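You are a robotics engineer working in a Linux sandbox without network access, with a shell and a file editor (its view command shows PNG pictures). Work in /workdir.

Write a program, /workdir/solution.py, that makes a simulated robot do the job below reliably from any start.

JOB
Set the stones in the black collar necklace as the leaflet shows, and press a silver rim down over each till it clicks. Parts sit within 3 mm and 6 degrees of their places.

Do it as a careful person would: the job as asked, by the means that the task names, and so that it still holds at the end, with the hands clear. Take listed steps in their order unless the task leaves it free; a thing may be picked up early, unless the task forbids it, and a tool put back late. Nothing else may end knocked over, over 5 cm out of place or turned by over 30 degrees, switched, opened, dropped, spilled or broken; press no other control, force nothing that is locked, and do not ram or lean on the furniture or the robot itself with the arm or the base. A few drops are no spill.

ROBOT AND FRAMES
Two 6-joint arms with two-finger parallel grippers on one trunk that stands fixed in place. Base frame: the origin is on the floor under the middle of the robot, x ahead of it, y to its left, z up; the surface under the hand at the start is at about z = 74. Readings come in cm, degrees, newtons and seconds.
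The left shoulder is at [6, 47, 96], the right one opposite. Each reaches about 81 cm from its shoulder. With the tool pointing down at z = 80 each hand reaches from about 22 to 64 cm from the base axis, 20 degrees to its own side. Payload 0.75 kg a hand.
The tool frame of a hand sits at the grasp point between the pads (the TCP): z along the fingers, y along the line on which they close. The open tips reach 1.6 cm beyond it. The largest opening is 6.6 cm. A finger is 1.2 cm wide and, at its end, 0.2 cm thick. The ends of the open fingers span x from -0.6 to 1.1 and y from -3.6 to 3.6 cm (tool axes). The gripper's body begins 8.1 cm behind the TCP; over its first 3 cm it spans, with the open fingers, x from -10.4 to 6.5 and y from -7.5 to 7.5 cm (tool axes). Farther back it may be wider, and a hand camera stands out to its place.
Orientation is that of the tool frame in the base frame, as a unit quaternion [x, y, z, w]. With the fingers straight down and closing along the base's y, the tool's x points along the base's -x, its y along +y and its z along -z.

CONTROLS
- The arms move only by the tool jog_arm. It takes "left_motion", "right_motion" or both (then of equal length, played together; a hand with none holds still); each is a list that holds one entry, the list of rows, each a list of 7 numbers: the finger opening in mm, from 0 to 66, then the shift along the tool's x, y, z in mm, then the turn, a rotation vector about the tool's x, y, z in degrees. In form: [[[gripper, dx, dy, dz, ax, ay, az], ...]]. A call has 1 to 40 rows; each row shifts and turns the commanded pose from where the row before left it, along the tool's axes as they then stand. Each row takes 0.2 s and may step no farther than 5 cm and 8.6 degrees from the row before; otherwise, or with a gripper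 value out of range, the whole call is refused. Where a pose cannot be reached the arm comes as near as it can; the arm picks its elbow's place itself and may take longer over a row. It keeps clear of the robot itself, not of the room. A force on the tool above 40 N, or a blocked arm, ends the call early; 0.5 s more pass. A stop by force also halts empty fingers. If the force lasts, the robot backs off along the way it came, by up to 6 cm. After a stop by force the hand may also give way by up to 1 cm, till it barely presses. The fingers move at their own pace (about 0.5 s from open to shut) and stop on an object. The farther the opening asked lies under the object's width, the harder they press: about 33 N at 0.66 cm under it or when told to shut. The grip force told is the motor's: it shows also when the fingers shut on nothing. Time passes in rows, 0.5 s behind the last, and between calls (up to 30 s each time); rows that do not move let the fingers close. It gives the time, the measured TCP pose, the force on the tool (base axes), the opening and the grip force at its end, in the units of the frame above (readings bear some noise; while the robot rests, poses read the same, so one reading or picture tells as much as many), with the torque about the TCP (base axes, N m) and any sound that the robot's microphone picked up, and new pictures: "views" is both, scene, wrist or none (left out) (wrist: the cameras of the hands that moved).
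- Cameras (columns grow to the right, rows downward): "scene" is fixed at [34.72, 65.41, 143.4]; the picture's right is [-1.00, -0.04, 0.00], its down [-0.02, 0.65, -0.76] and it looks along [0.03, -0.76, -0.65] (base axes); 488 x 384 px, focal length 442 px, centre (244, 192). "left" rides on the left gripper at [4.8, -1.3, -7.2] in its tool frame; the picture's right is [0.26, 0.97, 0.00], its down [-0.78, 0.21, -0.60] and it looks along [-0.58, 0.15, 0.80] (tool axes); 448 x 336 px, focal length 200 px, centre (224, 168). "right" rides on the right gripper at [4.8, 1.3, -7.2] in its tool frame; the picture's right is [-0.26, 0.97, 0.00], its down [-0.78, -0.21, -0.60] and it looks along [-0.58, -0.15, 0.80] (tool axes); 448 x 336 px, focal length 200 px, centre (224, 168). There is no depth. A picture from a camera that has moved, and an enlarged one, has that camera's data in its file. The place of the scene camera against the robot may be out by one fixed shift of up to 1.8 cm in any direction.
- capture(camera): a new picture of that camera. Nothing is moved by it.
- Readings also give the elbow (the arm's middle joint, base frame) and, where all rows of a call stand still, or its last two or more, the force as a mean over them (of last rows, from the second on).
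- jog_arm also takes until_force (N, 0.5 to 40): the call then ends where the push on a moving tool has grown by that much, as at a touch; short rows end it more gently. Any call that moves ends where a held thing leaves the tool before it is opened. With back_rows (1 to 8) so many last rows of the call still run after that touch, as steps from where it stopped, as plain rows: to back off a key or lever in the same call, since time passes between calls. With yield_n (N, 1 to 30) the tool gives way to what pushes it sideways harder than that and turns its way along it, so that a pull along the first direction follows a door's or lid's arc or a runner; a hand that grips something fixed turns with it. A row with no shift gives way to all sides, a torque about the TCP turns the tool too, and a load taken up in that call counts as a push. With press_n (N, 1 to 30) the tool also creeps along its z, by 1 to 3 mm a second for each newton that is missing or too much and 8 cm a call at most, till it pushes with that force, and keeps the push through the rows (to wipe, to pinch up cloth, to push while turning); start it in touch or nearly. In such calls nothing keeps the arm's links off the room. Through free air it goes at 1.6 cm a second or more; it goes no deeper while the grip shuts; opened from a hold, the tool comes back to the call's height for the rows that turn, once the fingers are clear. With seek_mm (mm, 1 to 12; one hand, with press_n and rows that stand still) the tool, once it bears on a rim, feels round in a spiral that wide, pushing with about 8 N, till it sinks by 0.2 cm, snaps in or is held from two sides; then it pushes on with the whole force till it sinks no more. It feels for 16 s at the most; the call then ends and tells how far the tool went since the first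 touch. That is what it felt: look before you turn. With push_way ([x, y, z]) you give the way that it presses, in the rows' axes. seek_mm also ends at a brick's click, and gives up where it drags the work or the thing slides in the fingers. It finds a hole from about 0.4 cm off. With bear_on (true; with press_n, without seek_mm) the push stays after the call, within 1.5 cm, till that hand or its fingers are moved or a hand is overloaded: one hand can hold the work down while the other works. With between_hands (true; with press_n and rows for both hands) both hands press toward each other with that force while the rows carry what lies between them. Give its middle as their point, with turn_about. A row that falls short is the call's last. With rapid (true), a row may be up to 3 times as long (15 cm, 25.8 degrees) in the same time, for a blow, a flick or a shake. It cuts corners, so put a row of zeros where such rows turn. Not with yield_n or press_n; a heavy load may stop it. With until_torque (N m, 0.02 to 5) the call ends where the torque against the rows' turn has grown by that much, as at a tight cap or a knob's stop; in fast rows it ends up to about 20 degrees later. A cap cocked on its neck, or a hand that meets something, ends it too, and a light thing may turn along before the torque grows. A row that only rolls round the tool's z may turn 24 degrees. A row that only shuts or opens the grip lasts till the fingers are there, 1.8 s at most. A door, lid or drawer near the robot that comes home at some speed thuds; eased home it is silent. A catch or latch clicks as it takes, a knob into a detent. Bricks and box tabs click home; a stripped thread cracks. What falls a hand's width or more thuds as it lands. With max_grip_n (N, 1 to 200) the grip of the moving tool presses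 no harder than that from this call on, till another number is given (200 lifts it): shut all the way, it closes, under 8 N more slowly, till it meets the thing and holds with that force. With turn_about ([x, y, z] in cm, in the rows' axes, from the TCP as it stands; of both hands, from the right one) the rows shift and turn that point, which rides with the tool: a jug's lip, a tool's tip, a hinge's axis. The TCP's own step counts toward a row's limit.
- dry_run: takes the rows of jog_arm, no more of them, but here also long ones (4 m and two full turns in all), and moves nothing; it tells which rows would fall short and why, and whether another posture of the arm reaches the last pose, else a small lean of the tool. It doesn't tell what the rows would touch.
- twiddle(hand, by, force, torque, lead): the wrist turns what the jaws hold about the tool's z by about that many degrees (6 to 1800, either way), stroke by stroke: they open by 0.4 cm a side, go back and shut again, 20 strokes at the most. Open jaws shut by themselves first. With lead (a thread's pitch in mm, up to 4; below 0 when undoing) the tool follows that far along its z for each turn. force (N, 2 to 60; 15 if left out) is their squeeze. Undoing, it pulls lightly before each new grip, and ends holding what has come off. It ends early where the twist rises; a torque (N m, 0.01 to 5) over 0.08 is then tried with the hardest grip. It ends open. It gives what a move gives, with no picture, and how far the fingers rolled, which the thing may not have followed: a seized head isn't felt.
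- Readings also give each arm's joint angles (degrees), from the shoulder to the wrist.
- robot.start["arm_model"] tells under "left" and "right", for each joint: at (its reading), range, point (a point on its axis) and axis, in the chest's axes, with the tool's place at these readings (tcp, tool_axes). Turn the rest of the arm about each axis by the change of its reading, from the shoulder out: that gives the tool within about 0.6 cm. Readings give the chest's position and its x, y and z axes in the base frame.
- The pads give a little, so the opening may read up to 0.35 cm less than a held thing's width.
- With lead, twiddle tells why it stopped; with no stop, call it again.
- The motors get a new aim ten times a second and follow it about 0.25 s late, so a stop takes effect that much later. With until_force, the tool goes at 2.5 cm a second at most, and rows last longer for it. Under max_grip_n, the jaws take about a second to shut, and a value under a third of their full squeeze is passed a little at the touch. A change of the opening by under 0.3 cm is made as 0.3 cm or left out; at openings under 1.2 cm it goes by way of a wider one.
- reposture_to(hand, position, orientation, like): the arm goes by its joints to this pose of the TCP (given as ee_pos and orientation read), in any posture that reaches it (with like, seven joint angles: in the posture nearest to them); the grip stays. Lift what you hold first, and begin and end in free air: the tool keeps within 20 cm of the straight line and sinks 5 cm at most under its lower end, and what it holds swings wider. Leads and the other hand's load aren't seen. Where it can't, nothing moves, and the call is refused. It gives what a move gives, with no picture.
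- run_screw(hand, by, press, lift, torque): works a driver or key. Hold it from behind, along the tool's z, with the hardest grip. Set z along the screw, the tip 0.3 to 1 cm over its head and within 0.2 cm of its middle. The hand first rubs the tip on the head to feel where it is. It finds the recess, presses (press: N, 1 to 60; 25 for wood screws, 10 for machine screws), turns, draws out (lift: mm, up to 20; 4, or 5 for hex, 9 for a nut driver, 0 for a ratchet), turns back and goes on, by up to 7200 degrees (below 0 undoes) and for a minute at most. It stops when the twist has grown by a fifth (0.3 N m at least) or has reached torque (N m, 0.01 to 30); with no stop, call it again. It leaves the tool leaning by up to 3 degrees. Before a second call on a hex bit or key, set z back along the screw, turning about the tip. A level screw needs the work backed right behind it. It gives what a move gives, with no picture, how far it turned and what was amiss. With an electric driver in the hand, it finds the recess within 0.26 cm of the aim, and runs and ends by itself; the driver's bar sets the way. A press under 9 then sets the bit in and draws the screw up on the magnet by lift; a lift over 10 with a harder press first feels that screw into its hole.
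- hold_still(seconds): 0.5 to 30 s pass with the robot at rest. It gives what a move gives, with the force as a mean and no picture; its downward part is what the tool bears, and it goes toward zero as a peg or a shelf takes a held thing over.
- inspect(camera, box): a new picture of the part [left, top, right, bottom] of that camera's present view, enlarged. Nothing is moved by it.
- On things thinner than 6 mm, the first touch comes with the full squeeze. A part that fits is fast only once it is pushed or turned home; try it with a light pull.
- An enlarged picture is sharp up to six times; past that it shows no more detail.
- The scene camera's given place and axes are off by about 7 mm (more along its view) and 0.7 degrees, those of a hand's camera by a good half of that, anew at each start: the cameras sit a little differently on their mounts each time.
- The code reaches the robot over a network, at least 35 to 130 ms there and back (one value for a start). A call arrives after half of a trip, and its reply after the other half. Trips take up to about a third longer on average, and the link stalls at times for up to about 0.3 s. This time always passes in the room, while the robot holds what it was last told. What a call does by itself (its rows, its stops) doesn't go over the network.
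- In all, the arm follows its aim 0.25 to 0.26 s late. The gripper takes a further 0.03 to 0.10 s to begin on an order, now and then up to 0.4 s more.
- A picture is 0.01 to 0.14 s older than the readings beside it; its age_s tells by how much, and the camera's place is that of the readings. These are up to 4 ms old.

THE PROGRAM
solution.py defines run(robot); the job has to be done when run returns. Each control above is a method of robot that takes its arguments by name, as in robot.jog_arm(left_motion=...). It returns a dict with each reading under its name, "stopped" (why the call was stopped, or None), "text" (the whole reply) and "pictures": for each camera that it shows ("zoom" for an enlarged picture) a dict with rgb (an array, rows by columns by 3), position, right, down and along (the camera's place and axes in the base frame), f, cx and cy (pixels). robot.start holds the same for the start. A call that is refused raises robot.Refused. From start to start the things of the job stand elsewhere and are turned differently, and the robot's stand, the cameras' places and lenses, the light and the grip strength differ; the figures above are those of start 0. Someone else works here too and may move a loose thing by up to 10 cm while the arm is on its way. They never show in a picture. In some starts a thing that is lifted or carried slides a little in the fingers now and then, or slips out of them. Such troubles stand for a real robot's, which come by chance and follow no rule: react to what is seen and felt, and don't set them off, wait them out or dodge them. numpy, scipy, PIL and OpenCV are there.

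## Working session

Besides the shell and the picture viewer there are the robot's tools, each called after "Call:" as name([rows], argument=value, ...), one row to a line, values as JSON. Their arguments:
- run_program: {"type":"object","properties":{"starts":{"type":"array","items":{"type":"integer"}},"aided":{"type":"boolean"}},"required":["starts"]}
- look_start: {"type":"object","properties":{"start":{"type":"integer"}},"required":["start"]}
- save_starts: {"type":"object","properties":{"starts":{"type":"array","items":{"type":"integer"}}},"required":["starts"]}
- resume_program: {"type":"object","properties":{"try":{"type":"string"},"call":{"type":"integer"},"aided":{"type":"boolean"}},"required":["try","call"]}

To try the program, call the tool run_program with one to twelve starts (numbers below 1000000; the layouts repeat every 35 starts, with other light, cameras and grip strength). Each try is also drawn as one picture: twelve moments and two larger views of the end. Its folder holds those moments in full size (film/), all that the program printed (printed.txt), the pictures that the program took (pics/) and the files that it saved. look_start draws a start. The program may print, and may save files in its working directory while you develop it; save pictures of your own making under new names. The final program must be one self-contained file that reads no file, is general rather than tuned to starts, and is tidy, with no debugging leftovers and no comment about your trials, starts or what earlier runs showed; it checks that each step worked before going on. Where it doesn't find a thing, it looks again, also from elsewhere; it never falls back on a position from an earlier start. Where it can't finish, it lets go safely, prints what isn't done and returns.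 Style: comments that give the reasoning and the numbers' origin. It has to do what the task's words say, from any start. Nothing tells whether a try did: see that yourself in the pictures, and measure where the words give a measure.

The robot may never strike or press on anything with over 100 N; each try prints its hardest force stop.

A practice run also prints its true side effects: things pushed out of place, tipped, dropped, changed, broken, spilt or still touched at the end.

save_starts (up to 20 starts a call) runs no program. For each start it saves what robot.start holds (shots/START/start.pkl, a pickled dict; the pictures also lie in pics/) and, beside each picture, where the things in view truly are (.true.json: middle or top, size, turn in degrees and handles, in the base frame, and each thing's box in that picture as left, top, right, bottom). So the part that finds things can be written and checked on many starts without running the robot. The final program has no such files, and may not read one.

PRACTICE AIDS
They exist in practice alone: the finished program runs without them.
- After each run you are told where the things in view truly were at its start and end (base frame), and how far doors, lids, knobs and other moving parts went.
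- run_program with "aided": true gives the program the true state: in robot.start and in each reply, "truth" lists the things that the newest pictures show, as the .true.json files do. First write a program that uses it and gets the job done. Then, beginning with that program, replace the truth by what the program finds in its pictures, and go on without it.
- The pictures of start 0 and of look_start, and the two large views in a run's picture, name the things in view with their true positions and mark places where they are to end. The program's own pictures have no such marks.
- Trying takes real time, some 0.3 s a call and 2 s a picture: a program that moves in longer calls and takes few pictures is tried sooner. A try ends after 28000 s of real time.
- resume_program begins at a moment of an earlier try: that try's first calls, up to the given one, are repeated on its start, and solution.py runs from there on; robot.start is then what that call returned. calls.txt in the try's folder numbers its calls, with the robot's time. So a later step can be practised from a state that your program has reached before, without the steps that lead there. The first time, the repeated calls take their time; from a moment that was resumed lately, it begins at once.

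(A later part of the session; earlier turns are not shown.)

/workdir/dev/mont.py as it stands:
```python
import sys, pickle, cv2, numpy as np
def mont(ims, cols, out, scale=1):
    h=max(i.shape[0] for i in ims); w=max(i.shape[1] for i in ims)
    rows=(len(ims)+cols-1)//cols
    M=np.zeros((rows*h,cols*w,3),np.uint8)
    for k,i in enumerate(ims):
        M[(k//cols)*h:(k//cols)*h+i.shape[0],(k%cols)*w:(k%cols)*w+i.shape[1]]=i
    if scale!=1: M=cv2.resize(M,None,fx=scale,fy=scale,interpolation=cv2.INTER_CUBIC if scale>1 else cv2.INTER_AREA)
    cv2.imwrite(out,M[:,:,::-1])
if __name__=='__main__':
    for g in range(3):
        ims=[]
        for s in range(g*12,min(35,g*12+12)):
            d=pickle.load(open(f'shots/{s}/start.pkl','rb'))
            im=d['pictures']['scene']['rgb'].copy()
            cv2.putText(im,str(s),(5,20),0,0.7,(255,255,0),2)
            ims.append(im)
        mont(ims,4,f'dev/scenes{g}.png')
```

```bash
cd /workdir/dev; cat src/70_eyes.py src/80_hands.py src/90_main.py
```

```text
# ---------------------------------------------------------------- looking about
SURE = 4.5  # a rim with this merit in the survey is one; corners and shadows stay under it, and so do a few rims


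def parking(arm):
    """Over the table's near corner on the arm's own side, clear of the other arm's work."""
    return np.array([28, -42. * MIRROR[arm.side], 97]), turn(1, 180)


def steep(sight):
    return (angle_between(sight, -UP) / 25) ** 2


class Lookout:
    """Works one arm at a time, and keeps the room's model up to date with the hands' cameras."""

    def __init__(self, robot):
        self.robot = robot
        self.arms = [Arm(robot, side) for side in MIRROR]
        # The collar has to be in the reach of both hands, so the search for it starts straight ahead.
        self.room = Room((np.array([56, 0, TABLE_GUESS + BOARD_THICK]), np.eye(3)))

    def use(self, arm):
        if arm is not self.arm:
            travel(self.arm, self.room, parking(self.arm))
            self.arm = arm

    def look_at(self, point, distance, half_height, wish, arms=None):
        """A picture of a point from about that distance; wish(sight lines, joints) is the cost of a view."""
        for farther in (1, 1.3, 1.7):
            options = []
            for arm in arms or self.arms:
                q, poses, sight, cost = views(arm, self.room, point, distance * farther)
                if len(q):
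                    cost = cost + wish(sight, q) + .3 * effort(q, arm.q) + 2.5 * (arm is not self.arm)
                    options.append((cost.min(), arm, poses[cost.argmin()]))
            if options:
                _, arm, pose = min(options, key=lambda option: option[0])
                self.use(arm)
                travel(arm, self.room, pose)
                return arm.look(point, half_height, .15)
        raise Failed("no view")

    def get_ready(self):
        """Find where each camera sits on its hand, where the collar is and how far each joint reads wrong."""
        for arm in self.arms:
            arm.restart(inverse(arm.side, *parking(arm)))
        for arm in self.arms:
            self.use(arm)
            for opening in (4.5, 3.5, 5.5):
                arm.grip(opening)
                if fit_mount(arm):
                    break
                # The fingertips didn't stand out against what is behind them.
                travel(arm, self.room, (arm.pose[0] + [4, 7 * MIRROR[arm.side], 0], parking(arm)[1]))
        self.find_collar()
        sightings = []
        for arm in self.arms[::1 if self.arm is self.arms[0] else -1]:
            used = []

            def unlike_before(sight, q):
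                apart = np.min([np.linalg.norm((q - other) * [1, 1, 1, 1, 1, .3], axis=1) for other in used], 0) if used else 0
                return steep(sight) / 3 - apart / 15

            for distance in (42, 34, 26, 20, 20, 17):
                middle = compose(self.room.collar, ([-2, 0, DISC_TOP], np.eye(3)))[0]
                picture = self.look_at(middle, distance, 11, unlike_before, [arm])
                used.append(picture.q)
                yaw = rotation_vector(self.room.collar[1])[2]
                fit = search_collar(picture, self.room.collar[0], 5, yaw + np.arange(-9, 10, 3))
                if fit:
                    sightings.append((arm, picture, fit, arm.doubt(fit.pose[0])))
                    calibrate(self.arms, self.room, sightings)

    def find_collar(self):
        for shift in ([0, 0, 0], [-6, -14, 0], [-6, 14, 0], [-14, 0, 0]):
            point = self.room.collar[0] + shift
            picture = self.look_at(point, 42, 24, lambda sight, q: steep(sight))
            fit = search_collar(picture, point, 22, np.arange(0, 360, 5))
            if fit:
                return self.room.move_collar(fit.pose)
        raise Failed("the collar is not to be seen")

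    def survey(self, middle, radius, enough=lambda: False, on_collar_too=True):
        """Look over the table within that radius, picture by picture, till all of it is seen or enough is found."""
        room = self.room
        cells = np.array([[x, y, room.board_top] for x in range(21, 80, 3) for y in range(-66, 67, 3)])
        cells = cells[room.on_table(cells) & (np.linalg.norm((cells - middle)[:, :2], axis=1) < radius)]
        cells = cells[(room.beside_collar(cells) > 0) | on_collar_too]
        while len(cells) and not enough():
            # A picture takes in some 11 cm all round; go on where that brings most, the arm's own side first.
            gain = (np.linalg.norm(cells[:, None] - cells, axis=2) < 11).sum(1)
            far = np.linalg.norm(cells - SHOULDER[self.arm.side], axis=1) + np.linalg.norm(cells - self.arm.pose[0], axis=1)
            target = cells[np.argmax(gain - .4 * far)]
            seen = np.linalg.norm(cells - target, axis=1) < 4
            try:
                picture = self.look_at(target, 32, 12, lambda sight, q: steep(sight))
            except Halted:
                raise
            except Failed:
                cells = cells[~seen]
                continue
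            seen |= np.all([picture.shows(cells + offset) for offset in circle(0, 3, 2.4)[0]], 0)
            cells = cells[~seen]
            for part in spot_parts(picture, room, target, on_collar_too):
                self.note(part)

    def note(self, part):
        """Enter a part in the room, unless it is one that is known better already."""
        room = self.room
        if not part.kind.hue and any(np.linalg.norm((cup.pose(room.collar)[0] - part.middle)[:2]) < .6 and
                                     not any(other.cup is cup for other in room.parts) for cup in room.cups):
            return  # an empty cup is a ring too
        for other in room.parts:
            apart = np.linalg.norm((other.middle - part.middle)[:2])
            if other.cup:
                if apart < (1.2 if other.kind is part.kind or (other.kind in RIMS and not part.kind.hue) else 0):
                    return
            elif apart < 2.2 and (other.kind is part.kind or not (other.kind.hue and part.kind.hue)):
                # Colour is surer than a ring.
                if not other.examined and (bool(part.kind.hue), part.merit) > (bool(other.kind.hue), other.merit):
                    other.kind, other.pose, other.merit = part.kind, part.pose, part.merit
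                return
        room.parts.append(part)

    def examine(self, part):
        """Make sure of a part's kind and pose from two close, slanting views; says whether it is there."""
        room, pictures, point = self.room, [], part.middle

        def slanting(sight, q):
            # From straight above, a part looks much the same either way up.
            cost = ((angle_between(sight, -UP) - 40) / 10) ** 2
            for picture in pictures:
                cost += (np.maximum(55 - angle_between(sight, point - picture.pose[0]), 0) / 12) ** 2
            return cost

        for _ in range(2):
            pictures.append(self.look_at(point, 16, 3.6, slanting, [self.arm] if pictures else None))
            if part.kind.hue:
                mask = next(colour_masks(pictures[-1], [part.kind])) * pictures[-1].free
                if mask.sum() < (.8 * part.kind.radius * pictures[-1].scale(point)) ** 2:
                    return False
        kinds = [part.kind] if part.kind.hue else RIMS
        kind, fits = identify(pictures, room, kinds, point, directions(range(0, 181, 15), 15), 1.8)[0]
        if sum(fit.matched for fit in fits) < .45 * sum(fit.length for fit in fits) or sum(map(merit, fits)) < 2:
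            return False
        axis = fits[0].pose[1][:, 2]
        middles = [fit.pose[0] + axis * kind.height / 2 for fit in fits]
        middle = crossing(pictures, middles)
        if middle[2] > room.board_top + TALLEST:
            return False  # it is printed on the leaflet
        room.leaflet = max(room.leaflet, room.local(middle)[0] + kind.radius + .8)
        if room.beside_collar(middle) < 1:
            pose = middle - axis * kind.height / 2, axes_along(axis)
        else:
            # With nothing to lean on, a part that is nearly level is level.
            if angle_between(axis, UP) < (12 if abs(room.beside_board(middle)) < 2.5 else 25):
                axis = UP
            pose = resting(room, kind, middle + 20 * UP, middle, axis)
        part.kind, part.pose, part.examined = kind, pose, True
        return True
# ---------------------------------------------------------------- taking and setting a part
SQUEEZE = .8        # cm under a part's width: from 0.66 on the grip has its full 33 N
CENTRED = .08       # cm: a rim's mouth is that much wider than the cup, and a stone's chamfer more
HOVER = .8          # of a part's base over its seat: clear of the cup's wall, and little enough for a stone to drop
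PUSHES = 8, 13, 17, 20, 23, 26, 29  # N; a push fit needs up to about 25
FORCE_LIMIT = 35    # N as read, under the 40 at which the robot stops and backs off


def good(fit, share=.42):
    return fit.length > 2 and fit.matched > share * fit.length


def tip_heights(tool, opening, pose):
    """How far the corners of the fingertips lie over the plane of this pose's base."""
    corners = np.vstack([finger_section(side, opening, 0) for side in (1, -1)]) @ tool[1].T + tool[0]
    return (corners - pose[0]) @ pose[1][:, 2]


class Setter(Lookout):
    def __init__(self, robot):
        super().__init__(robot)
        self.part = None    # the part in the hand
        self.held = None    # and its pose in the tool frame

    def lower(self, position, axes):
        """A short way in nearly free air; the last cm is left to Arm.ease."""
        arm = self.arm
        goal = arm.joints_for((position, axes))
        if not np.isfinite(goal).all():
            raise Failed("out of reach")
        arm.follow(np.linspace(arm.q, goal, 3)[1:])

    def take(self, part, plan):
        """Close the fingers on a part, going by two pictures on the way down."""
        self.use(plan.arm)
        arm, kind, pose = self.arm, part.kind, part.pose

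        def over(axes, height):
            return grip_point(pose) - axes @ plan.pad + height * UP

        tips = tip_heights((over(plan.axes, 0), plan.axes), plan.opening, (pose[0], np.eye(3))).min() + pose[0][2]
        clear = kind.hull(pose)[:, 2].max() - tips + .4
        arm.opening = plan.opening
        travel(arm, self.room, (over(plan.axes, clear + 2.7), plan.axes))
        for reach in (1.6, .8):
            tilt_doubt = 1 if part.tilt < 1 else 3
            fit = refit(arm.look(grip_point(pose), 3.2), kind, pose, reach, [.4] * 3 + [tilt_doubt] * 3)
            if not good(fit):
                part.examined = False
                raise Failed(f"the {kind.name} isn't where it was")
            pose = fit.pose[0], pose[1] if part.tilt < 1 else fit.pose[1]
            if reach > 1:
                self.lower(over(plan.axes, clear), plan.axes)
        for height in (clear - .3, .5, 0):
            if height == 0 or np.linalg.norm(over(arm.pose[1], height) - arm.pose[0]) > .25:
                arm.ease(over(arm.pose[1], height))
        part.grasps.append(plan.axes)
        arm.grip(2 * kind.radius - SQUEEZE)
        if arm.width < arm.opening + .25:
            part.examined = False
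            raise Failed(f"the fingers missed the {kind.name}")
        # Closing centres the part between the fingers and squares it to them.
        position, axes = relative(arm.pose, pose)
        axis = unit(axes[:, 2] * [1, 0, 1])
        self.part, self.held = part, (grip_point((position, axes)) * [1, 0, 1] - GRIP_HEIGHT * axis, axes_along(axis))

    def lift(self):
        """Lift the part and see just how it sits in the fingers."""
        arm, part = self.arm, self.part
        arm.ease(arm.pose[0] + .7 * UP, touching=True)
        rise(arm, self.room, .8)
        picture = arm.look(grip_point(compose(arm.pose, self.held)), 2.5)
        expected = compose(picture.tool, self.held)
        fit = refit(picture, part.kind, expected, .4, [.1] * 3 + [1.5 if part.tilt < 1 else 3] * 3)
        self.held = relative(picture.tool, fit.pose)
        if not self.watch_hold(picture)[1]:
            part.examined = False
            raise Failed(f"the {part.kind.name} sits badly in the fingers")

    def watch_hold(self, picture):
        """Whether the part has slid in the fingers, and whether its pose there is known."""
        kind, pose = self.part.kind, compose(picture.tool, self.held)
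        if self.arm.width < self.arm.opening + .25:
            raise Failed(f"the {kind.name} slipped out")
        stayed = align(picture, lambda at: kind.outline(at, picture.pose[0]), pose, [.01] * 3 + [.1] * 3, [1.5])
        free = refit(picture, kind, pose, .6, [.2] * 3 + [6] * 3)
        # A free fit always gains a little, and may catch on the cup behind; so it has to be clearly better.
        slid = merit(free) > merit(stayed) + .18 * stayed.length and good(free, .5)
        if slid:
            self.held = relative(picture.tool, free.pose)
        return slid, slid or good(stayed, .35)

    def let_go(self, spare):
        arm = self.arm
        arm.grip(arm.width + spare)
        self.part = None
        arm.ease(arm.pose[0] + .9 * UP, touching=True)
        rise(arm, self.room, .8)

    def lay_down(self, put):
        """Set the part on the table or the board, feeling for it, since its height is only known to some mm."""
        arm, part = self.arm, self.part

        def over(axes, height):
            return put.spot - axes @ grip_point(self.held) + height * UP

        travel(arm, self.room, (over(put.axes, 4.5), put.axes))
        self.lower(over(put.axes, 1.4), put.axes)
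        arm.ease(over(arm.pose[1], .6))
        for depth in (.3, .7, 1.1):
            arm.ease(over(arm.pose[1], -depth), touching=True)
            if arm.pose[0][2] > over(arm.pose[1], .3 - depth)[2]:
                break
        arm.relax()
        pose = compose(arm.pose, self.held)
        middle = pose[0] + pose[1][:, 2] * part.kind.height / 2
        part.pose = resting(self.room, part.kind, middle + 20 * UP, middle, pose[1][:, 2] if abs(put.tilt) > 45 else UP)
        part.examined, part.grasps = part.examined and put.tilt == 0, []
        self.let_go(1.2)

    def line_up(self, cup, axes):
        """Bring the part to hover over its cup. Part and cup are measured in the same picture, so the arm's errors
        drop out. Gives the cup's seat as this arm sees it, or None if the part has slid and needs a new stance."""
        arm, room, kind = self.arm, self.room, self.part.kind
        seat = cup.pose(room.collar)[0]

        def over(axes, height):
            return seat - axes @ self.held[0] + height * UP

        travel(arm, room, (over(axes, 3.5), axes))
        for look in range(10):
            picture = arm.look(seat + .6 * UP, 6)
            slant = slant_of(self.held[1][:, 2])
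            self.watch_hold(picture)
            if abs(slant_of(self.held[1][:, 2]) - slant) > 3:
                rise(arm, room)
                return None
            picture.block(kind.hull(compose(picture.tool, self.held), .05))
            fit = track_collar(arm, room, picture)
            if not good(fit):
                raise CollarLost("the collar isn't where it was")
            seat = cup.pose(fit.pose)[0]
            miss = arm.pose[0] - over(arm.pose[1], 0)
            if look == 0:
                # A rim has to pass over the stone's dome.
                self.lower(over(axes, 1.4 if kind.hue else 2), axes)
            elif look > 1 and np.hypot(*miss[:2]) < CENTRED * (1 + max(look - 5, 0) / 4) and miss[2] < HOVER + .2:
                return seat
            else:
                arm.ease(over(arm.pose[1], HOVER))
        raise Failed(f"the {kind.name} won't line up with its cup")

    def press(self):
        """Push the rim down, harder and harder, till it clicks."""
        arm = self.arm
        arm.clicked = False
        try:
            arm.push(3, arm.q)
            anchor = arm.q
            for newtons in PUSHES:
                if arm.clicked or np.linalg.norm(arm.force) > FORCE_LIMIT:
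                    break
                arm.push(newtons, anchor)
            arm.relax()
        except Halted:
            # Let go before anything else, or the rim takes the collar up with it.
            arm.grip(arm.width + .5)
            self.part = None
            regain(arm, self.room)
        return arm.clicked

    def sits_in(self, part, cup):
        """Look whether the part lies level in the middle of its cup, and note where the collar has got to."""
        arm, room = self.arm, self.room
        picture = arm.look(cup.pose(room.collar, 1)[0], 6)
        free = picture.free.copy()
        picture.block(part.kind.hull(cup.pose(room.collar), .3))
        collar = track_collar(arm, room, picture)
        if not good(collar):
            raise CollarLost("the collar isn't where it was")
        room.move_collar(collar.pose)
        picture.free = free
        fit = refit(picture, part.kind, cup.pose(collar.pose), .8, [.4, .4, .05, 5, 5, 5])
        position, axes = relative(cup.pose(collar.pose), fit.pose)
        return good(fit) and np.hypot(*grip_point((position, axes))[:2]) < .2 and angle_between(axes[:, 2], UP) < 9

    def set_in(self, cup, seat):
        """From the hover: drop the stone, or press the rim. Lowered any farther, a stone would be cocked by the
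        fingertips landing on the cup's wall."""
        arm, part = self.arm, self.part
        part.pose, part.examined = cup.pose(self.room.collar), False
        if not part.kind.hue:
            if seat is not None:
                arm.ease(seat - arm.pose[1] @ self.held[0] + .25 * UP, touching=True)
            if self.press():
                part.cup = cup
        if self.part:
            self.let_go(.5)
        if self.sits_in(part, cup) and part.kind.hue:
            part.cup = cup
        if not part.cup:
            raise Failed(f"the {part.kind.name} didn't go home")


class CollarLost(Failed):
    """The board has been moved."""


def regain(arm, room):
    """After a stop: up by rows, which need no knowledge of the aim, and then tell the robot the aim anew."""
    for height in (2, 1):
        try:
            rise(arm, room, height)
        except Halted:
            continue
    for share in (.1, .5, 1):
        try:
            return arm.restart(drawn_in(arm.q, share))
        except arm.robot.Refused:
            continue
# ---------------------------------------------------------------- the job
ATTEMPTS = 22  # steps for each kind of part: two that both lie upside down take about ten


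class Job(Setter):
    def __init__(self, robot):
        super().__init__(robot)
        self.lost_at = None

    def open_cups(self, kind):
        """The cups that are ready for a part of this kind, from right to left."""
        room = self.room
        cups = [cup for cup in room.cups if cup.size == kind.size
                and sum(part.cup is cup for part in room.parts) == (0 if kind.hue else 1)]
        return sorted(cups, key=lambda cup: cup.pose(room.collar)[0][1])

    def loose(self, kinds):
        """The parts of these kinds that aren't home, the surest first."""
        return sorted((part for part in self.room.parts if part.kind in kinds and not part.cup),
                      key=lambda part: (not part.examined, -part.merit))

    def all_seen(self):
        wanted = len(self.room.cups)
        return len(self.loose(STONES)) >= wanted and sum(part.merit > SURE for part in self.loose(RIMS)) >= wanted \
            and len(self.loose(SPARES)) >= len(SPARES)

    def forget(self, part):
        self.room.parts.remove(part)
        if part.examined or part.kind.hue or part.merit > SURE:
            self.lost_at = part.middle

    def search(self, kind):
        """A part is wanting: it was moved, has rolled off, was taken for another size, or was overlooked."""
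        doubtful = [part for part in self.loose(RIMS) if not part.examined and not kind.hue]
        if doubtful:
            part = min(doubtful, key=lambda part: (abs(part.kind.size - kind.size), -part.merit))
            if not self.examine(part):
                self.forget(part)
        else:
            for part in self.loose(STONES + RIMS):
                self.room.parts.remove(part)
            self.survey(self.room.collar[0], 60)

    def step(self, kind):
        """Bring one part of this kind home, or a step nearer to that."""
        if self.lost_at is not None:
            middle, self.lost_at, count = self.lost_at, None, len(self.loose([kind]))
            self.survey(middle, 13, lambda: sum(part.merit > SURE or bool(kind.hue) for part in self.loose([kind])) > count)
        cups = self.open_cups(kind)
        parts = sorted(self.loose([kind])[:len(cups)], key=lambda part: part.middle[1])
        if not parts:
            return self.search(kind)
        # The part farther to the left goes to the left cup; begin on the side of the arm that is out.
        index = -1 if self.arm.side == "left" else 0
        part = parts[index]
        cup = cups[index] if len(parts) == len(cups) else cups[-1 if self.room.local(part.middle)[1] > 0 else 0]
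        cup = next((near for near in cups if np.linalg.norm(near.pose(self.room.collar)[0] - part.pose[0]) < 2), cup)
        if not part.examined:
            if not self.examine(part):
                return self.forget(part)
            if part.kind is not kind:
                return
        planner = Planner(self.arms, self.room, part, cup)
        plan = planner.best()
        if plan is None:
            part.examined = False
            raise Failed(f"there is no way to take the {kind.name}")
        on_cup = not kind.hue and part.tilt < 8 and np.hypot(*(part.pose[0] - cup.pose(self.room.collar)[0])[:2]) < .4
        self.take(part, plan)
        if on_cup and len(part.grasps) % 2 == 0:
            # It rests on its cup already and may be half on, so it is only pressed again.
            return self.set_in(cup, None)
        self.lift()
        self.deliver(planner)

    def deliver(self, planner):
        """Take the held part to its cup; where this hand can't do that with this hold, lay it down for a better one."""
        for _ in range(3):
            slant, pad = slant_of(self.held[1][:, 2]), grip_point(self.held)
            put = planner.into_cup(self.arm, slant, pad)
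            if put.cost > 2 * DETOUR or tip_heights(ORIGIN, self.arm.width, self.held).min() < -.05:
                break
            seat = self.line_up(planner.cup, put.axes)
            if seat is not None:
                return self.set_in(planner.cup, seat)
        self.put_aside(planner)

    def put_aside(self, planner):
        put = planner.onto_table(self.arm, slant_of(self.held[1][:, 2]), grip_point(self.held), planner.takers())
        if put.axes is None:
            # No free place suits this hold, so the part goes back to where it came from.
            put = Put(0, self.part.grasps[-1], grip_point(self.part.pose), self.part.tilt)
        self.lay_down(put)

    def recover(self, why):
        """Get the hand free and empty after a step has failed."""
        arm, part = self.arm, self.part
        fell_at = arm.pose[0]
        if isinstance(why, Halted):
            regain(arm, self.room)
        if part and arm.width < arm.opening + .25:
            self.part = None
            self.room.parts.remove(part)
            self.lost_at = fell_at
        if not self.part:
            arm.grip(max(arm.opening, arm.width + .5))
        rise(arm, self.room)
        if isinstance(why, CollarLost):
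            self.find_collar()
        if self.part:
            cup = next(cup for cup in self.room.cups if cup.size == part.kind.size)
            self.put_aside(Planner(self.arms, self.room, part, cup))

    def attempt(self, action, *arguments):
        """Do a step; if it fails, clear up after it. Says whether it went through."""
        try:
            action(*arguments)
            return True
        except Failed as failure:
            why = failure
        for _ in range(3):
            print(f"Trying again: {why}.")
            try:
                self.recover(why)
                break
            except Failed as failure:
                why = failure
        return False

    def work(self):
        if not any(self.attempt(self.get_ready) for _ in range(2)):
            return
        self.attempt(self.survey, self.room.collar[0], 46, self.all_seen, False)
        # The leaflet's order: the stones from the middle outward, and then the rims in the same way.
        left = dict.fromkeys(STONES + RIMS, ATTEMPTS)
        while kind := next((kind for kind in left if left[kind] and self.open_cups(kind)), None):
            left[kind] -= 1
            self.attempt(self.step, kind)

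    def clear_hands(self):
        if self.part:
            self.let_go(1)
        rise(self.arm, self.room)
        travel(self.arm, self.room, parking(self.arm))


def run(robot):
    job = Job(robot)
    job.work()
    job.attempt(job.clear_hands) or job.attempt(job.clear_hands)
    for kind in STONES + RIMS:
        wanting = sum(cup.size == kind.size for cup in job.room.cups) - sum(bool(part.cup) for part in job.room.parts if part.kind is kind)
        if wanting:
            print(f"Not done: {wanting} x {kind.name}.")
```

```bash
cd /workdir/dev; cat xlog.py show.py vis.py core.py p1.py; ls ../runs | tail -8
```

```text
# ---- development logging only
import pickle,time,traceback,functools
np.set_printoptions(suppress=True,precision=2,linewidth=220)
OUT=open('out.txt','w',buffering=1); LOG=[]; JOB=[None]; _print=print
def now(): return max(a.reply['time'] for a in JOB[0].arms) if JOB[0] else 0
def P(*a): _print('%4.0f'%now(),*a,file=OUT)
def print(*a): P('!!',*a); (_print(*a) if a[0].startswith('Not') else None)
def pack(pic): return dict(shot=dict(jpg=cv2.imencode('.png',pic.rgb)[1],f=pic.focal,cx=pic.centre[0]+.5,cy=pic.centre[1]+.5),pose=pic.pose,free=np.packbits(pic.free),tool=pic.tool,q=pic.q)
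def keep(tag,pics,**k):
    LOG.append(dict(tag=tag,t=now(),pics=[pack(p) for p in pics],collar=JOB[0].room.collar,side=JOB[0].arm.side,**k)); return '#%d'%(len(LOG)-1)
def tr(name,pt,r=2.5):
    T=[t for t in JOB[0].arm.reply.get('truth',[]) if t['name'].endswith(name.split()[-1]) and np.linalg.norm(np.array(t['centre'])-pt)<r]
    return ' '.join('<%s %s T%s>'%(t['name'].split()[0],t['centre'],t['tilt']) for t in T)
def wrap(owner,name,after=None,before=None):
    f=getattr(owner,name) if owner else globals()[name]
    @functools.wraps(f)
    def g(*a,**k):
        if before: before(*a,**k)
        r=f(*a,**k)
        if after: after(r,*a,**k)
        return r
    if owner: setattr(owner,name,g)
    else: globals()[name]=g
def fs(f): return '%.2f/%.1f'%(f.matched/max(f.length,.01),f.length)
def ps(p): return '%s %s T%.0f'%(p.kind.name,p.middle.round(1),p.tilt)
wrap(Job,'__init__',lambda r,s,robot: JOB.__setitem__(0,s))
wrap(None,'fit_mount',lambda r,a: r or P('mount failed',a.side))
wrap(None,'search_collar',lambda r,pic,*a: r or P('no collar',keep('nocollar',[pic])))
wrap(Lookout,'get_ready',lambda r,s: P('ready',s.room.collar[0],*[a.offsets.round(1) for a in s.arms]))
wrap(None,'spot_parts',lambda r,pic,room,mid,oc: keep('tile',[pic],pt=mid))
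wrap(Lookout,'survey',lambda r,s,m,rad,*a: P('survey',m,rad,'; '.join('%s %.0f,%.0f T%.0f m%.0f'%(p.kind.name[:2]+p.kind.name.split()[1][:3],*p.middle[:2],p.tilt,p.merit) for p in s.room.parts if not p.cup)))
def _id(r,pics,room,kinds,point,axes,reach):
    if len(pics)>1: P(' identify',keep('examine',pics,kinds=[k.name for k in kinds],pt=point,best=(r[0][0].name,[f.pose for f in r[0][1]])),' | '.join('%s T%.0f m%.1f'%(k.name[:6],angle_between(f[0].pose[1][:,2],UP),sum(map(merit,f))) for k,f in r),*map(fs,r[0][1]))
wrap(None,'identify',_id)
wrap(Lookout,'examine',lambda r,s,p: P('examined',r,ps(p),tr(p.kind.name,p.middle)))
def _plan(r,s):
    if r: P('PLAN',ps(s.part),'cup',s.cup.angle,r.arm.side,'cost %.1f slant %.0f lean %.0f'%(r.cost,slant_of(s.part.axis@r.axes),slant_of(r.axes[2])),'pad',r.pad,'open %.1f'%r.opening)
wrap(Planner,'best',_plan)
CTX=['']
def ctx(n): return lambda *a,**k: CTX.__setitem__(0,n)
def _refit(r,pic,kind,pose,reach,spread):
    n=keep(CTX[0],[pic],kind=kind.name,fit=r.pose,prior=pose); d=twist_between(pose,r.pose)
    if CTX[0]!='watch': P('  refit',CTX[0],n,fs(r),d[:3],'%.1f'%angle_between(pose[1][:,2],r.pose[1][:,2]))
    else:
        st=align(pic,lambda at: kind.outline(at,pic.pose[0]),pose,[.01]*3+[.1]*3,[1.5]); W[:]=[n,fs(st),fs(r),'%.2f %.0f'%(np.linalg.norm(d[:3]),angle_between(pose[1][:,2],r.pose[1][:,2]))]
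W=[]
wrap(None,'refit',_refit)
wrap(Setter,'take',lambda r,s,p,pl: P('  took w %.2f'%(s.arm.width-2*p.kind.radius),'off pad',grip_point(s.held)-pl.pad,'tipgap %.2f'%tip_heights(ORIGIN,s.arm.width,s.held).min()),ctx('take'))
wrap(Setter,'lift',lambda r,s: P('  lifted',*W,'tipgap %.2f'%tip_heights(ORIGIN,s.arm.width,s.held).min()),ctx('lift'))
wrap(Setter,'watch_hold',lambda r,s,pic: (r[0] or not r[1]) and P('  HOLD',r,*W),ctx('watch'))
CUP=[None]
def _track(r,arm,room,pic):
    s=JOB[0]
    if s.part and CUP[0]: P('   over',*W,'collar',fs(r),relative(CUP[0].pose(r.pose),compose(pic.tool,s.held))[0])
    else: P('   collar',fs(r),r.pose[0]-room.collar[0])
wrap(None,'track_collar',_track)
wrap(Setter,'line_up',None,lambda s,cup,axes: CUP.__setitem__(0,cup))
PU=[]
wrap(Arm,'push',lambda r,a,n,anchor: PU.append('%d:z%.2f,xy%.2f,F%.0f/%.0f%s'%(n,*(lambda d:(d[2],np.hypot(*d[:2])))(a.pose[0]-PU[0]),np.hypot(*a.force[:2]),a.force[2],' SNAP'*a.clicked)))
wrap(Setter,'press',lambda r,s: P('  press',r,*PU[1:],'end',s.arm.pose[0]-PU[0],tr('rim',s.arm.pose[0],3)),lambda s: PU.__setitem__(slice(None),[s.arm.pose[0]]))
wrap(Setter,'sits_in',lambda r,s,p,cup: P('  SITS',r,p.kind.name,tr(p.kind.name,cup.pose(s.room.collar)[0],1.5)),ctx('sits'))
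wrap(Setter,'lay_down',lambda r,s,put: P('  laid',tr('stone',put.spot),tr('rim',put.spot)),lambda s,put: P('  LAY',put.spot,'tilt',put.tilt,'lean %.0f'%slant_of(put.axes[2]),'cost %.1f'%put.cost))
_run=run
def run(robot):
    try: _run(robot); P('END')
    except BaseException: P(traceback.format_exc()); raise
    finally: pickle.dump(LOG,open('log.pkl','wb'))
import sys
from vis import *
from mont import mont
# show.py run half cols ids...   (half=0: whole picture; negative: no overlay)
ims=[]; half=float(sys.argv[2]); L=load(sys.argv[1])
for a in sys.argv[4:]:
    if '_' in a: L=load(a); continue
    e=L[int(a)]
    for i,pp in enumerate(e['pics']):
        p=unpack(pp); outs=[]; pt=e.get('pt')
        if 'fit' in e: outs=[K[e['kind']].outline(e['fit'],p.pose[0])]; pt=grip_point(e['fit'])
        if 'best' in e: outs=[K[e['best'][0]].outline(e['best'][1][i],p.pose[0])]; pt=grip_point(e['best'][1][i])
        s=3 if half else 1; im=draw(p,outs if half>=0 else [],s)
        if half: im=around(im,p,pt,abs(half),s)
        cv2.putText(im,a+e['tag'],(3,14),0,.5,(255,255,0),1); ims.append(im)
mont(ims,int(sys.argv[3]),'m.png',1)
from core import *
import pickle
K={k.name:k for k in RIMS+STONES+SPARES}
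def draw(pic,outlines,s=2,cols=((0,255,0),(255,0,255),(0,255,255))):
    im=cv2.resize((255*(pic.rgb/255.)**.75*(.6+.4*pic.free[...,None])).astype(np.uint8),None,fx=s,fy=s,interpolation=cv2.INTER_CUBIC)
    for o,c in zip(outlines,cols*10):
        for u in pic.project(o[0]):
            if abs(u).max()<3000: cv2.circle(im,(int((u[0]+.5)*s*16-8),int((u[1]+.5)*s*16-8)),int(7*s),c,-1,cv2.LINE_AA,4)
    return im
def campose(c): return np.array(c['position'],float),Rotation.from_matrix(np.array([c['right'],c['down'],c['along']]).T).as_matrix()
def unpack(e):
    s=dict(e['shot'])
    if 'jpg' in s: s['rgb']=cv2.imdecode(s['jpg'],1)
    p=Picture(s,e['pose']); p.free=np.unpackbits(e['free']).reshape(p.free.shape); p.tool=e['tool']; p.q=e['q']; return p
def load(run):
    import glob
    return pickle.load(open(glob.glob(f'/workdir/runs/*{run}/log.pkl')[-1],'rb'))
def around(im,pic,pt,half,s,size=300):
    u=(pic.project(pt)+.5)*s; h=int(half*pic.scale(pt)*s)
    im=cv2.copyMakeBorder(im,2000,2000,2000,2000,cv2.BORDER_CONSTANT); x,y=(u+2000).astype(int)
    return cv2.resize(im[y-h:y+h,x-h:x+h],(size,size),interpolation=cv2.INTER_AREA)
import glob,os
_d=os.path.dirname(__file__)
for _f in sorted(glob.glob(_d+'/src/[0-9]*.py')): exec(compile(open(_f).read(),_f,'exec'))
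np.set_printoptions(suppress=True,precision=3,linewidth=220)
import sys,time,pickle
from core import *
from truth import truth
class R: pass
K={k.name.replace(' rim',' silver rim'):k for k in STONES+RIMS+SPARES}
def mk(s):
    r=R(); r.start=pickle.load(open(f'../shots/{s}/start.pkl','rb')); j=Job(r); T=truth(s)
    b=[t for t in T if 'yellow' in t['name']]; c=[t for t in T if 'collar' in t['name']]
    B=np.array(b[0]['centre'][:2])+[7.5,-18.8] if b else np.array(c[0]['centre'][:2])-[1.5,0]
    B=np.round((B-[48.5,0])/5)*5+[48.5,0]
    room=j.room; room.collar=(np.r_[B+[3.5,0],75.1],np.eye(3))
    for n,o in (('medium yellow stone',(-7.5,18.8)),('small green stone',(5.5,24.1))): room.parts.append(Part(K[n],(np.r_[B+o,75.1],np.eye(3))))
    for t in T:
        k=K.get(t['name'])
        if k and k not in SPARES:
            c=np.array(t['centre']); l=c[:2]-B; d=abs(l)-[12,28]; n=np.eye(3)[d.argmax()]*np.sign(l[d.argmax()]); a=np.radians(t['tilt'])
            ax=np.sin(a)*n+np.cos(a)*UP; room.parts.append(Part(k,resting(room,k,c+20*UP,c,ax),examined=True))
    for a in j.arms: a.q=inverse(a.side,*parking(a))
    return j
if __name__=='__main__':
  for s in map(int,sys.argv[1:]):
    j=mk(s); room=j.room; out=[]; t0=time.time()
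    for k in STONES+RIMS:
        for it in range(8):
            cups=j.open_cups(k); parts=sorted(j.loose([k]),key=lambda p:p.middle[1])
            if not cups or not parts: break
            p,cup=parts[0],cups[0]; pl=Planner(j.arms,room,p,cup); b=pl.best(); tag='%s%s'%(k.name[0:2],'s' if k.hue else 'r')+('T%.0f'%p.tilt if p.tilt>3 else '')
            if b is None: out.append(tag+':NONE@%.0f,%.0f'%tuple(p.middle[:2])); p.cup=cup; continue
            sl=slant_of(p.axis@b.axes); put=pl.into_cup(b.arm,sl,b.pad)
            try:
                travel(type('A',(),dict(side=b.arm.side,q=b.arm.q,offsets=b.arm.offsets,joints_for=b.arm.joints_for,follow=lambda x:0)),room,(grip_point(p.pose)-b.axes@b.pad+4.2*UP,b.axes))
            except Failed: out.append('NOWAY')
            if put.cost<2*DETOUR:
                if b.cost>9 or p.tilt>60: out.append('%s:%s%.0f(%.0f/%.0f)'%(tag,b.arm.side[0],b.cost,slant_of(b.axes[2]),sl))
                p.cup=cup; p.pose=cup.pose(room.collar)
            else:
                put=pl.onto_table(b.arm,sl,b.pad,pl.takers()); out.append('%s:%s%.0f LAY%d(%.0f>%.0f)'%(tag,b.arm.side[0],b.cost,put.tilt,slant_of(b.axes[2]),slant_of(put.axes[2])))
                ax=put.axes@b.axes.T@p.axis if abs(put.tilt)>45 else UP; p.pose=resting(room,k,put.spot+20*UP,put.spot,ax)
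    print(s,'%.0fs'%(time.time()-t0),' '.join(out),flush=True)
022_start17
022_start32
023_start13
023_start17
024_start0
024_start12
024_start13
024_start33
```

```bash
cd /workdir/runs; ls 024_start33 | head; grep -E "PLAN|press|SITS|!!|took" 024_start33/out.txt | cut -c1-260 | head -120
```

```text
calls.txt
film
film.png
log.pkl
out.txt
pics
printed.txt
solution.py
 138 PLAN large purple stone [45.7 17.5 75.7] T0 cup 0 left cost 2.7 slant 27 lean 27 pad [-0.   0.   1.4] open 3.8
 153   took w -0.17 off pad [0.09 0.   0.14] tipgap 0.34
 171   SITS True large purple stone <large [44.1, 5.0, 76.2] T0>
 179 PLAN medium teal stone [54.9 17.2 75.7] T0 cup 27 left cost 3.1 slant 27 lean 27 pad [-0.   0.   1.4] open 3.4
 193   took w -0.13 off pad [-0.05  0.   -0.05] tipgap 0.23
 209   SITS True medium teal stone <medium [45.0, 8.6, 76.1] T0>
 216 PLAN medium teal stone [34.7 10.3 74.6] T180 cup -27 left cost 32.0 slant 132 lean -48 pad [0.52 0.   1.22] open 3.4
 228   took w -0.13 off pad [0.03 0.   0.05] tipgap 0.20
 251 PLAN medium teal stone [34.9  9.6 74.6] T179 cup -27 left cost 33.2 slant 132 lean -48 pad [0.52 0.   1.22] open 3.4
 263   took w -0.13 off pad [-0.07  0.    0.09] tipgap 0.24
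 293 PLAN medium teal stone [42.1 16.1 76.2] T89 cup -27 left cost 3.8 slant 36 lean -53 pad [-0.   0.   1.4] open 3.4
 305   took w -0.13 off pad [ 0.03  0.   -0.08] tipgap 0.17
 329   SITS True medium teal stone <medium [45.0, 1.4, 76.1] T0>
 336 PLAN small red stone [51.  38.  74.6] T0 cup 51.45 left cost 2.9 slant 0 lean 0 pad [0.36 0.   1.36] open 3.1
 351   took w -0.16 off pad [-0.02  0.    0.17] tipgap 0.42
 372   SITS True small red stone <small [47.1, 11.2, 76.1] T0>
 380 PLAN small red stone [37.6  1.7 75.7] T0 cup -51.45 right cost 2.7 slant 27 lean 27 pad [-0.   0.   1.4] open 3.1
 396   took w -0.13 off pad [-0.17  0.    0.04] tipgap 0.37
 419   SITS True small red stone <small [47.1, -1.2, 76.1] T0>
 433 PLAN tiny blue stone [59.4 18.2 75.6] T0 cup -73.95 left cost 3.0 slant 30 lean 30 pad [-0.   0.   1.4] open 2.8
 446   took w -0.16 off pad [ 0.13  0.   -0.01] tipgap 0.18
 462   SITS False tiny blue stone <tiny [49.8, -2.5, 76.1] T0>
 462 !! Trying again: the tiny blue stone didn't go home.
 471 PLAN tiny blue stone [47.6 35.1 74.5] T179 cup 73.95 left cost 30.8 slant 126 lean -54 pad [0.48 0.   1.42] open 2.8
 483   took w -0.10 off pad [-0.07  0.   -0.03] tipgap 0.18
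 511 PLAN tiny blue stone [42.3 16.  75.9] T90 cup 73.95 left cost 3.6 slant 36 lean -54 pad [0.22 0.   1.56] open 2.8
 522   took w -0.13 off pad [0.   0.   0.03] tipgap 0.28
 539   SITS True tiny blue stone <tiny [49.9, 12.6, 76.1] T0>
 547 PLAN tiny blue stone [50.5 -2.8 76.2] T0 cup -73.95 right cost 3.7 slant 27 lean 27 pad [-0.   0.   1.4] open 2.8
 564   took w 0.23 off pad [-0.04  0.    0.01] tipgap 0.28
 578   SITS False tiny blue stone <tiny [50.0, -2.6, 76.0] T0>
 578 !! Trying again: the tiny blue stone didn't go home.
 590 PLAN tiny blue stone [50.5 -3.1 76.3] T12 cup -73.95 right cost 4.0 slant 36 lean 24 pad [-0.   0.   1.4] open 2.8
 602   took w -0.13 off pad [ 0.02  0.   -0.02] tipgap 0.23
 619   SITS True tiny blue stone <tiny [50.1, -2.6, 76.0] T0>
 627 PLAN large rim [ 56.4 -21.5  75.5] T0 cup 0 right cost 2.8 slant 27 lean 27 pad [-0.   0.   1.4] open 4.6
 642   took w -0.13 off pad [0.04 0.   0.08] tipgap 0.30
 672   press True 3:z-0.05,xy0.02,F4/6 8:z-0.40,xy0.27,F1/11 13:z-0.47,xy0.30,F7/17 17:z-0.59,xy0.36,F9/20 20:z-0.65,xy0.39,F29/22 SNAP end [-0.15 -0.42 -0.67] <large [44.1, 4.7, 76.0] T0>
 676   SITS True large rim <large [44.1, 4.7, 75.9] T0>
 683 PLAN medium rim [ 39.5 -21.1  75.5] T0 cup -27 right cost 2.5 slant 27 lean 27 pad [-0.   0.   1.4] open 4.2
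 695   took w -0.15 off pad [0.05 0.   0.12] tipgap 0.33
 719   press True 3:z-0.07,xy0.03,F2/8 8:z-0.09,xy0.02,F1/13 13:z-0.17,xy0.08,F5/16 SNAP end [-0.03 -0.06 -0.14] <medium [45.1, 1.2, 76.0] T0>
 723   SITS True medium rim <medium [45.1, 1.2, 75.9] T0>
 730 PLAN medium rim [31.  -4.8 74.4] T0 cup 27 left cost 2.9 slant 27 lean 27 pad [-0.   0.   1.4] open 4.2
 747   took w -0.06 off pad [-0.09  0.   -0.03] tipgap 0.27
 773   press False 3:z-0.07,xy0.03,F7/6 8:z-0.10,xy0.01,F7/15 13:z-0.33,xy0.38,F7/17 17:z-0.36,xy0.44,F12/19 20:z-0.37,xy0.45,F21/26 23:z-0.37,xy0.47,F11/29 end [-0.5   1.03  4.54] 
 773   SITS False medium rim <medium [45.1, 8.8, 76.1] T0>
 773 !! Trying again: the medium rim didn't go home.
 782 PLAN medium rim [45.8  8.5 76.2] T1 cup 27 left cost 3.6 slant 0 lean -0 pad [0.36 0.   1.36] open 4.2
 797   took w -0.12 off pad [ 0.    0.   -0.14] tipgap 0.12
 826   press False 3:z-0.11,xy0.02,F4/8 8:z-0.17,xy0.01,F7/13 13:z-0.28,xy0.03,F18/16 17:z-0.31,xy0.07,F17/19 20:z-0.37,xy0.08,F9/21 23:z-0.55,xy0.10,F2/21 26:z-0.56,xy0.12,F28/29 end [-0.05  0.04 -0.56] <medium [44.9, 8.6, 76.1] T1>
 831   SITS True medium rim <medium [45.0, 8.5, 76.1] T0>
 831 !! Trying again: the medium rim didn't go home.
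 841 PLAN medium rim [45.7  8.2 76.2] T1 cup 27 left cost 3.7 slant 30 lean 30 pad [-0.   0.   1.4] open 4.2
 854   took w -0.12 off pad [ 0.02  0.   -0.13] tipgap 0.13
 879   press False 3:z-0.00,xy0.02,F10/8 8:z-0.19,xy0.13,F11/15 13:z-0.46,xy0.30,F13/19 17:z-0.46,xy0.31,F14/25 20:z-0.45,xy0.32,F10/28 23:z-0.45,xy0.34,F13/32 26:z-0.46,xy0.36,F11/36 end [-0.03  0.32 -0.44] <medium [45.2, 8.8, 76.1] T1>
 883   SITS False medium rim <medium [45.2, 8.7, 76.1] T0>
 883 !! Trying again: the medium rim didn't go home.
 892 PLAN medium rim [45.9  8.4 76.2] T1 cup 27 left cost 3.7 slant 30 lean 29 pad [-0.   0.   1.4] open 4.2
 905   took w -0.06 off pad [ 0.11  0.   -0.04] tipgap 0.17
 918   press False 3:z0.00,xy0.04,F10/8 8:z0.01,xy0.10,F18/13 13:z-0.09,xy0.10,F9/15 17:z-0.14,xy0.11,F13/22 20:z-0.14,xy0.12,F19/26 end [-0.69  0.71  4.52] 
 918   SITS True medium rim <medium [45.1, 8.7, 76.1] T0>
 918 !! Trying again: the medium rim didn't go home.
 927 PLAN medium rim [45.8  8.4 76.2] T0 cup 27 left cost 3.7 slant 0 lean 0 pad [0.36 0.   1.36] open 4.2
 940   took w -0.06 off pad [-0.08  0.   -0.11] tipgap 0.14
 972   press False 3:z-0.03,xy0.01,F13/4 8:z-0.05,xy0.01,F13/11 13:z-0.06,xy0.04,F7/18 17:z-0.22,xy0.05,F12/18 20:z-0.31,xy0.06,F11/24 23:z-0.31,xy0.07,F15/28 26:z-0.31,xy0.08,F3/29 29:z-0.31,xy0.09,F15/34 end [-0.03  0.   -0.21] <medium [45.1, 8.7, 76.2] T1>
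 977   SITS True medium rim <medium [45.2, 8.7, 76.1] T0>
 977 !! Trying again: the medium rim didn't go home.
 988 PLAN medium rim [45.9  8.4 76.2] T1 cup 27 left cost 3.8 slant 27 lean 27 pad [-0.   0.   1.4] open 4.2
1003   took w -0.12 off pad [ 0.04  0.   -0.01] tipgap 0.23
1018   press False 3:z-0.01,xy0.03,F10/8 8:z-0.00,xy0.06,F2/14 13:z-0.01,xy0.06,F5/18 17:z-0.13,xy0.15,F3/18 20:z-0.17,xy0.17,F5/20 23:z-0.21,xy0.20,F9/23 26:z-0.21,xy0.20,F11/28 29:z-0.20,xy0.22,F11/29 end [ 0.02  0.14 -0.2 ] <medium [45.1, 8.7, 76.1] T1>
1023   SITS True medium rim <medium [45.1, 8.7, 76.1] T0>
1023 !! Trying again: the medium rim didn't go home.
1032 PLAN medium rim [45.8  8.4 76.2] T1 cup 27 left cost 3.8 slant -0 lean 0 pad [0.36 0.   1.36] open 4.2
1045   took w -0.06 off pad [-0.04  0.   -0.07] tipgap 0.19
1072   press False 3:z-0.02,xy0.02,F7/11 8:z-0.05,xy0.03,F10/16 13:z-0.09,xy0.05,F2/18 17:z-0.34,xy0.10,F2/20 20:z-0.35,xy0.12,F2/24 23:z-0.35,xy0.13,F2/28 end [-0.8   0.88  4.18] 
1072   SITS True medium rim <medium [45.3, 8.7, 76.1] T0>
1072 !! Trying again: the medium rim didn't go home.
1081 PLAN medium rim [45.9  8.4 76.2] T1 cup 27 left cost 3.8 slant 3 lean 3 pad [0.04 0.   1.36] open 4.2
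1096   took w -0.06 off pad [ 0.01  0.   -0.16] tipgap 0.09
1113   press False 3:z-0.01,xy0.01,F10/12 8:z0.00,xy0.02,F3/14 13:z-0.02,xy0.04,F5/18 17:z-0.18,xy0.09,F5/21 20:z-0.20,xy0.10,F7/25 23:z-0.20,xy0.12,F5/28 26:z-0.19,xy0.13,F2/29 end [-0.7   0.74  4.64] 
1113   SITS True medium rim <medium [45.3, 8.7, 76.1] T0>
1113 !! Trying again: the medium rim didn't go home.
1122 PLAN medium rim [46.   8.5 76.2] T1 cup 27 left cost 4.0 slant 0 lean -0 pad [0.36 0.   1.36] open 4.2
1134   took w -0.12 off pad [0.11 0.   0.1 ] tipgap 0.35
1163   press False 3:z-0.01,xy0.04,F17/7 8:z-0.02,xy0.05,F13/13 13:z-0.18,xy0.03,F11/18 17:z-0.47,xy0.03,F11/19 20:z-0.49,xy0.05,F10/27 23:z-0.50,xy0.06,F16/32 end [ 0.05 -0.01 -0.5 ] <medium [45.3, 8.8, 76.1] T0>
1168   SITS True medium rim <medium [45.4, 8.7, 76.1] T0>
1168 !! Trying again: the medium rim didn't go home.
1179 PLAN medium rim [46.1  8.5 76.2] T1 cup 27 left cost 4.0 slant -0 lean -0 pad [0.36 0.   1.36] open 4.2
1190   took w -0.06 off pad [0.13 0.   0.23] tipgap 0.49
1205   press False 3:z-0.00,xy0.01,F15/7 8:z-0.01,xy0.00,F8/13 13:z-0.02,xy0.03,F3/18 17:z-0.24,xy0.09,F3/20 20:z-0.54,xy0.21,F2/19 23:z-0.63,xy0.22,F12/24 end [-0.98  1.1   3.9 ] 
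1205   SITS True medium rim <medium [45.5, 8.7, 76.1] T0>
1205 !! Trying again: the medium rim didn't go home.
1213 PLAN medium rim [46.2  8.5 76.3] T1 cup 27 right cost 4.0 slant 36 lean 37 pad [-0.   0.   1.4] open 4.2
1230   took w -0.09 off pad [-0.03  0.   -0.02] tipgap 0.25
1265   press False 3:z-0.03,xy0.01,F17/9 8:z-0.15,xy0.13,F19/11 13:z-0.26,xy0.41,F6/16 17:z-0.28,xy0.43,F8/21 end [-1.51 -2.04  3.43] 
1265   SITS True medium rim <medium [45.4, 8.5, 76.1] T0>
1265 !! Trying again: the medium rim didn't go home.
1275 PLAN medium rim [46.1  8.2 76.3] T1 cup 27 left cost 4.0 slant -0 lean 0 pad [0.36 0.   1.36] open 4.2
1292   took w -0.12 off pad [-0.01  0.    0.3 ] tipgap 0.56
1307   press False 3:z-0.03,xy0.02,F8/12 8:z-0.03,xy0.03,F11/14 13:z-0.08,xy0.05,F7/18 17:z-0.42,xy0.12,F4/19 20:z-0.67,xy0.16,F8/25 23:z-0.68,xy0.17,F3/28 end [-1.    0.96  3.76] 
1307   SITS True medium rim <medium [45.5, 8.4, 76.1] T0>
1307 !! Trying again: the medium rim didn't go home.
1315 PLAN medium rim [46.2  8.2 76.2] T1 cup 27 left cost 4.2 slant -6 lean -6 pad [0.56 0.   1.38] open 4.2
1326   took w -0.06 off pad [ 0.04  0.   -0.04] tipgap 0.22
1351   press False 3:z0.00,xy0.02,F2/9 8:z-0.00,xy0.04,F9/13 13:z-0.02,xy0.10,F6/18 17:z-0.21,xy0.14,F5/18 20:z-0.32,xy0.20,F12/26 23:z-0.33,xy0.22,F25/30 end [-0.06  0.16 -0.33] <medium [45.5, 8.4, 76.1] T0>
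1356   SITS True medium rim <medium [45.5, 8.4, 76.1] T0>
1356 !! Trying again: the medium rim didn't go home.
1363 PLAN medium rim [46.2  8.2 76.2] T1 cup 27 left cost 5.2 slant -18 lean -19 pad [0.66 0.   1.4 ] open 4.2
1378   took w -0.15 off pad [-0.02  0.    0.09] tipgap 0.34
1386   press True 3:z-0.01,xy0.02,F2/8 8:z-0.02,xy0.01,F4/13 13:z-0.07,xy0.04,F8/18 17:z-0.19,xy0.08,F7/20 SNAP end [-0.03  0.07 -0.24] <medium [45.6, 8.5, 75.9] T0>
1392   SITS True medium rim <medium [45.6, 8.5, 75.9] T0>
1414 PLAN small rim [28.4 24.  74.4] T0 cup 51.45 left cost 2.8 slant 30 lean 30 pad [-0.   0.   1.4] open 3.9
1426   took w -0.06 off pad [0.09 0.   0.08] tipgap 0.28
1445   press True 3:z-0.28,xy0.10,F10/8 8:z-0.41,xy0.07,F4/14 SNAP end [-0.    0.03 -0.42] <small [47.9, 11.2, 76.0] T0>
1450   SITS True small rim <small [47.9, 11.2, 75.9] T0>
1475 PLAN small rim [ 43.9 -13.2  75.5] T0 cup -51.45 right cost 2.5 slant 27 lean 27 pad [-0.   0.   1.4] open 3.9
1491   took w -0.12 off pad [ 0.01  0.   -0.12] tipgap 0.15
1515   press True 3:z-0.02,xy0.01,F8/8 8:z-0.07,xy0.05,F2/13 13:z-0.09,xy0.10,F12/15 17:z-0.22,xy0.17,F10/18 20:z-0.24,xy0.19,F6/24 23:z-0.26,xy0.20,F9/25 SNAP end [-0.08 -0.17 -0.19] <small [47.4, -1.3, 76.0] T2>
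1520   SITS True small rim <small [47.3, -1.2, 75.9] T0>
```

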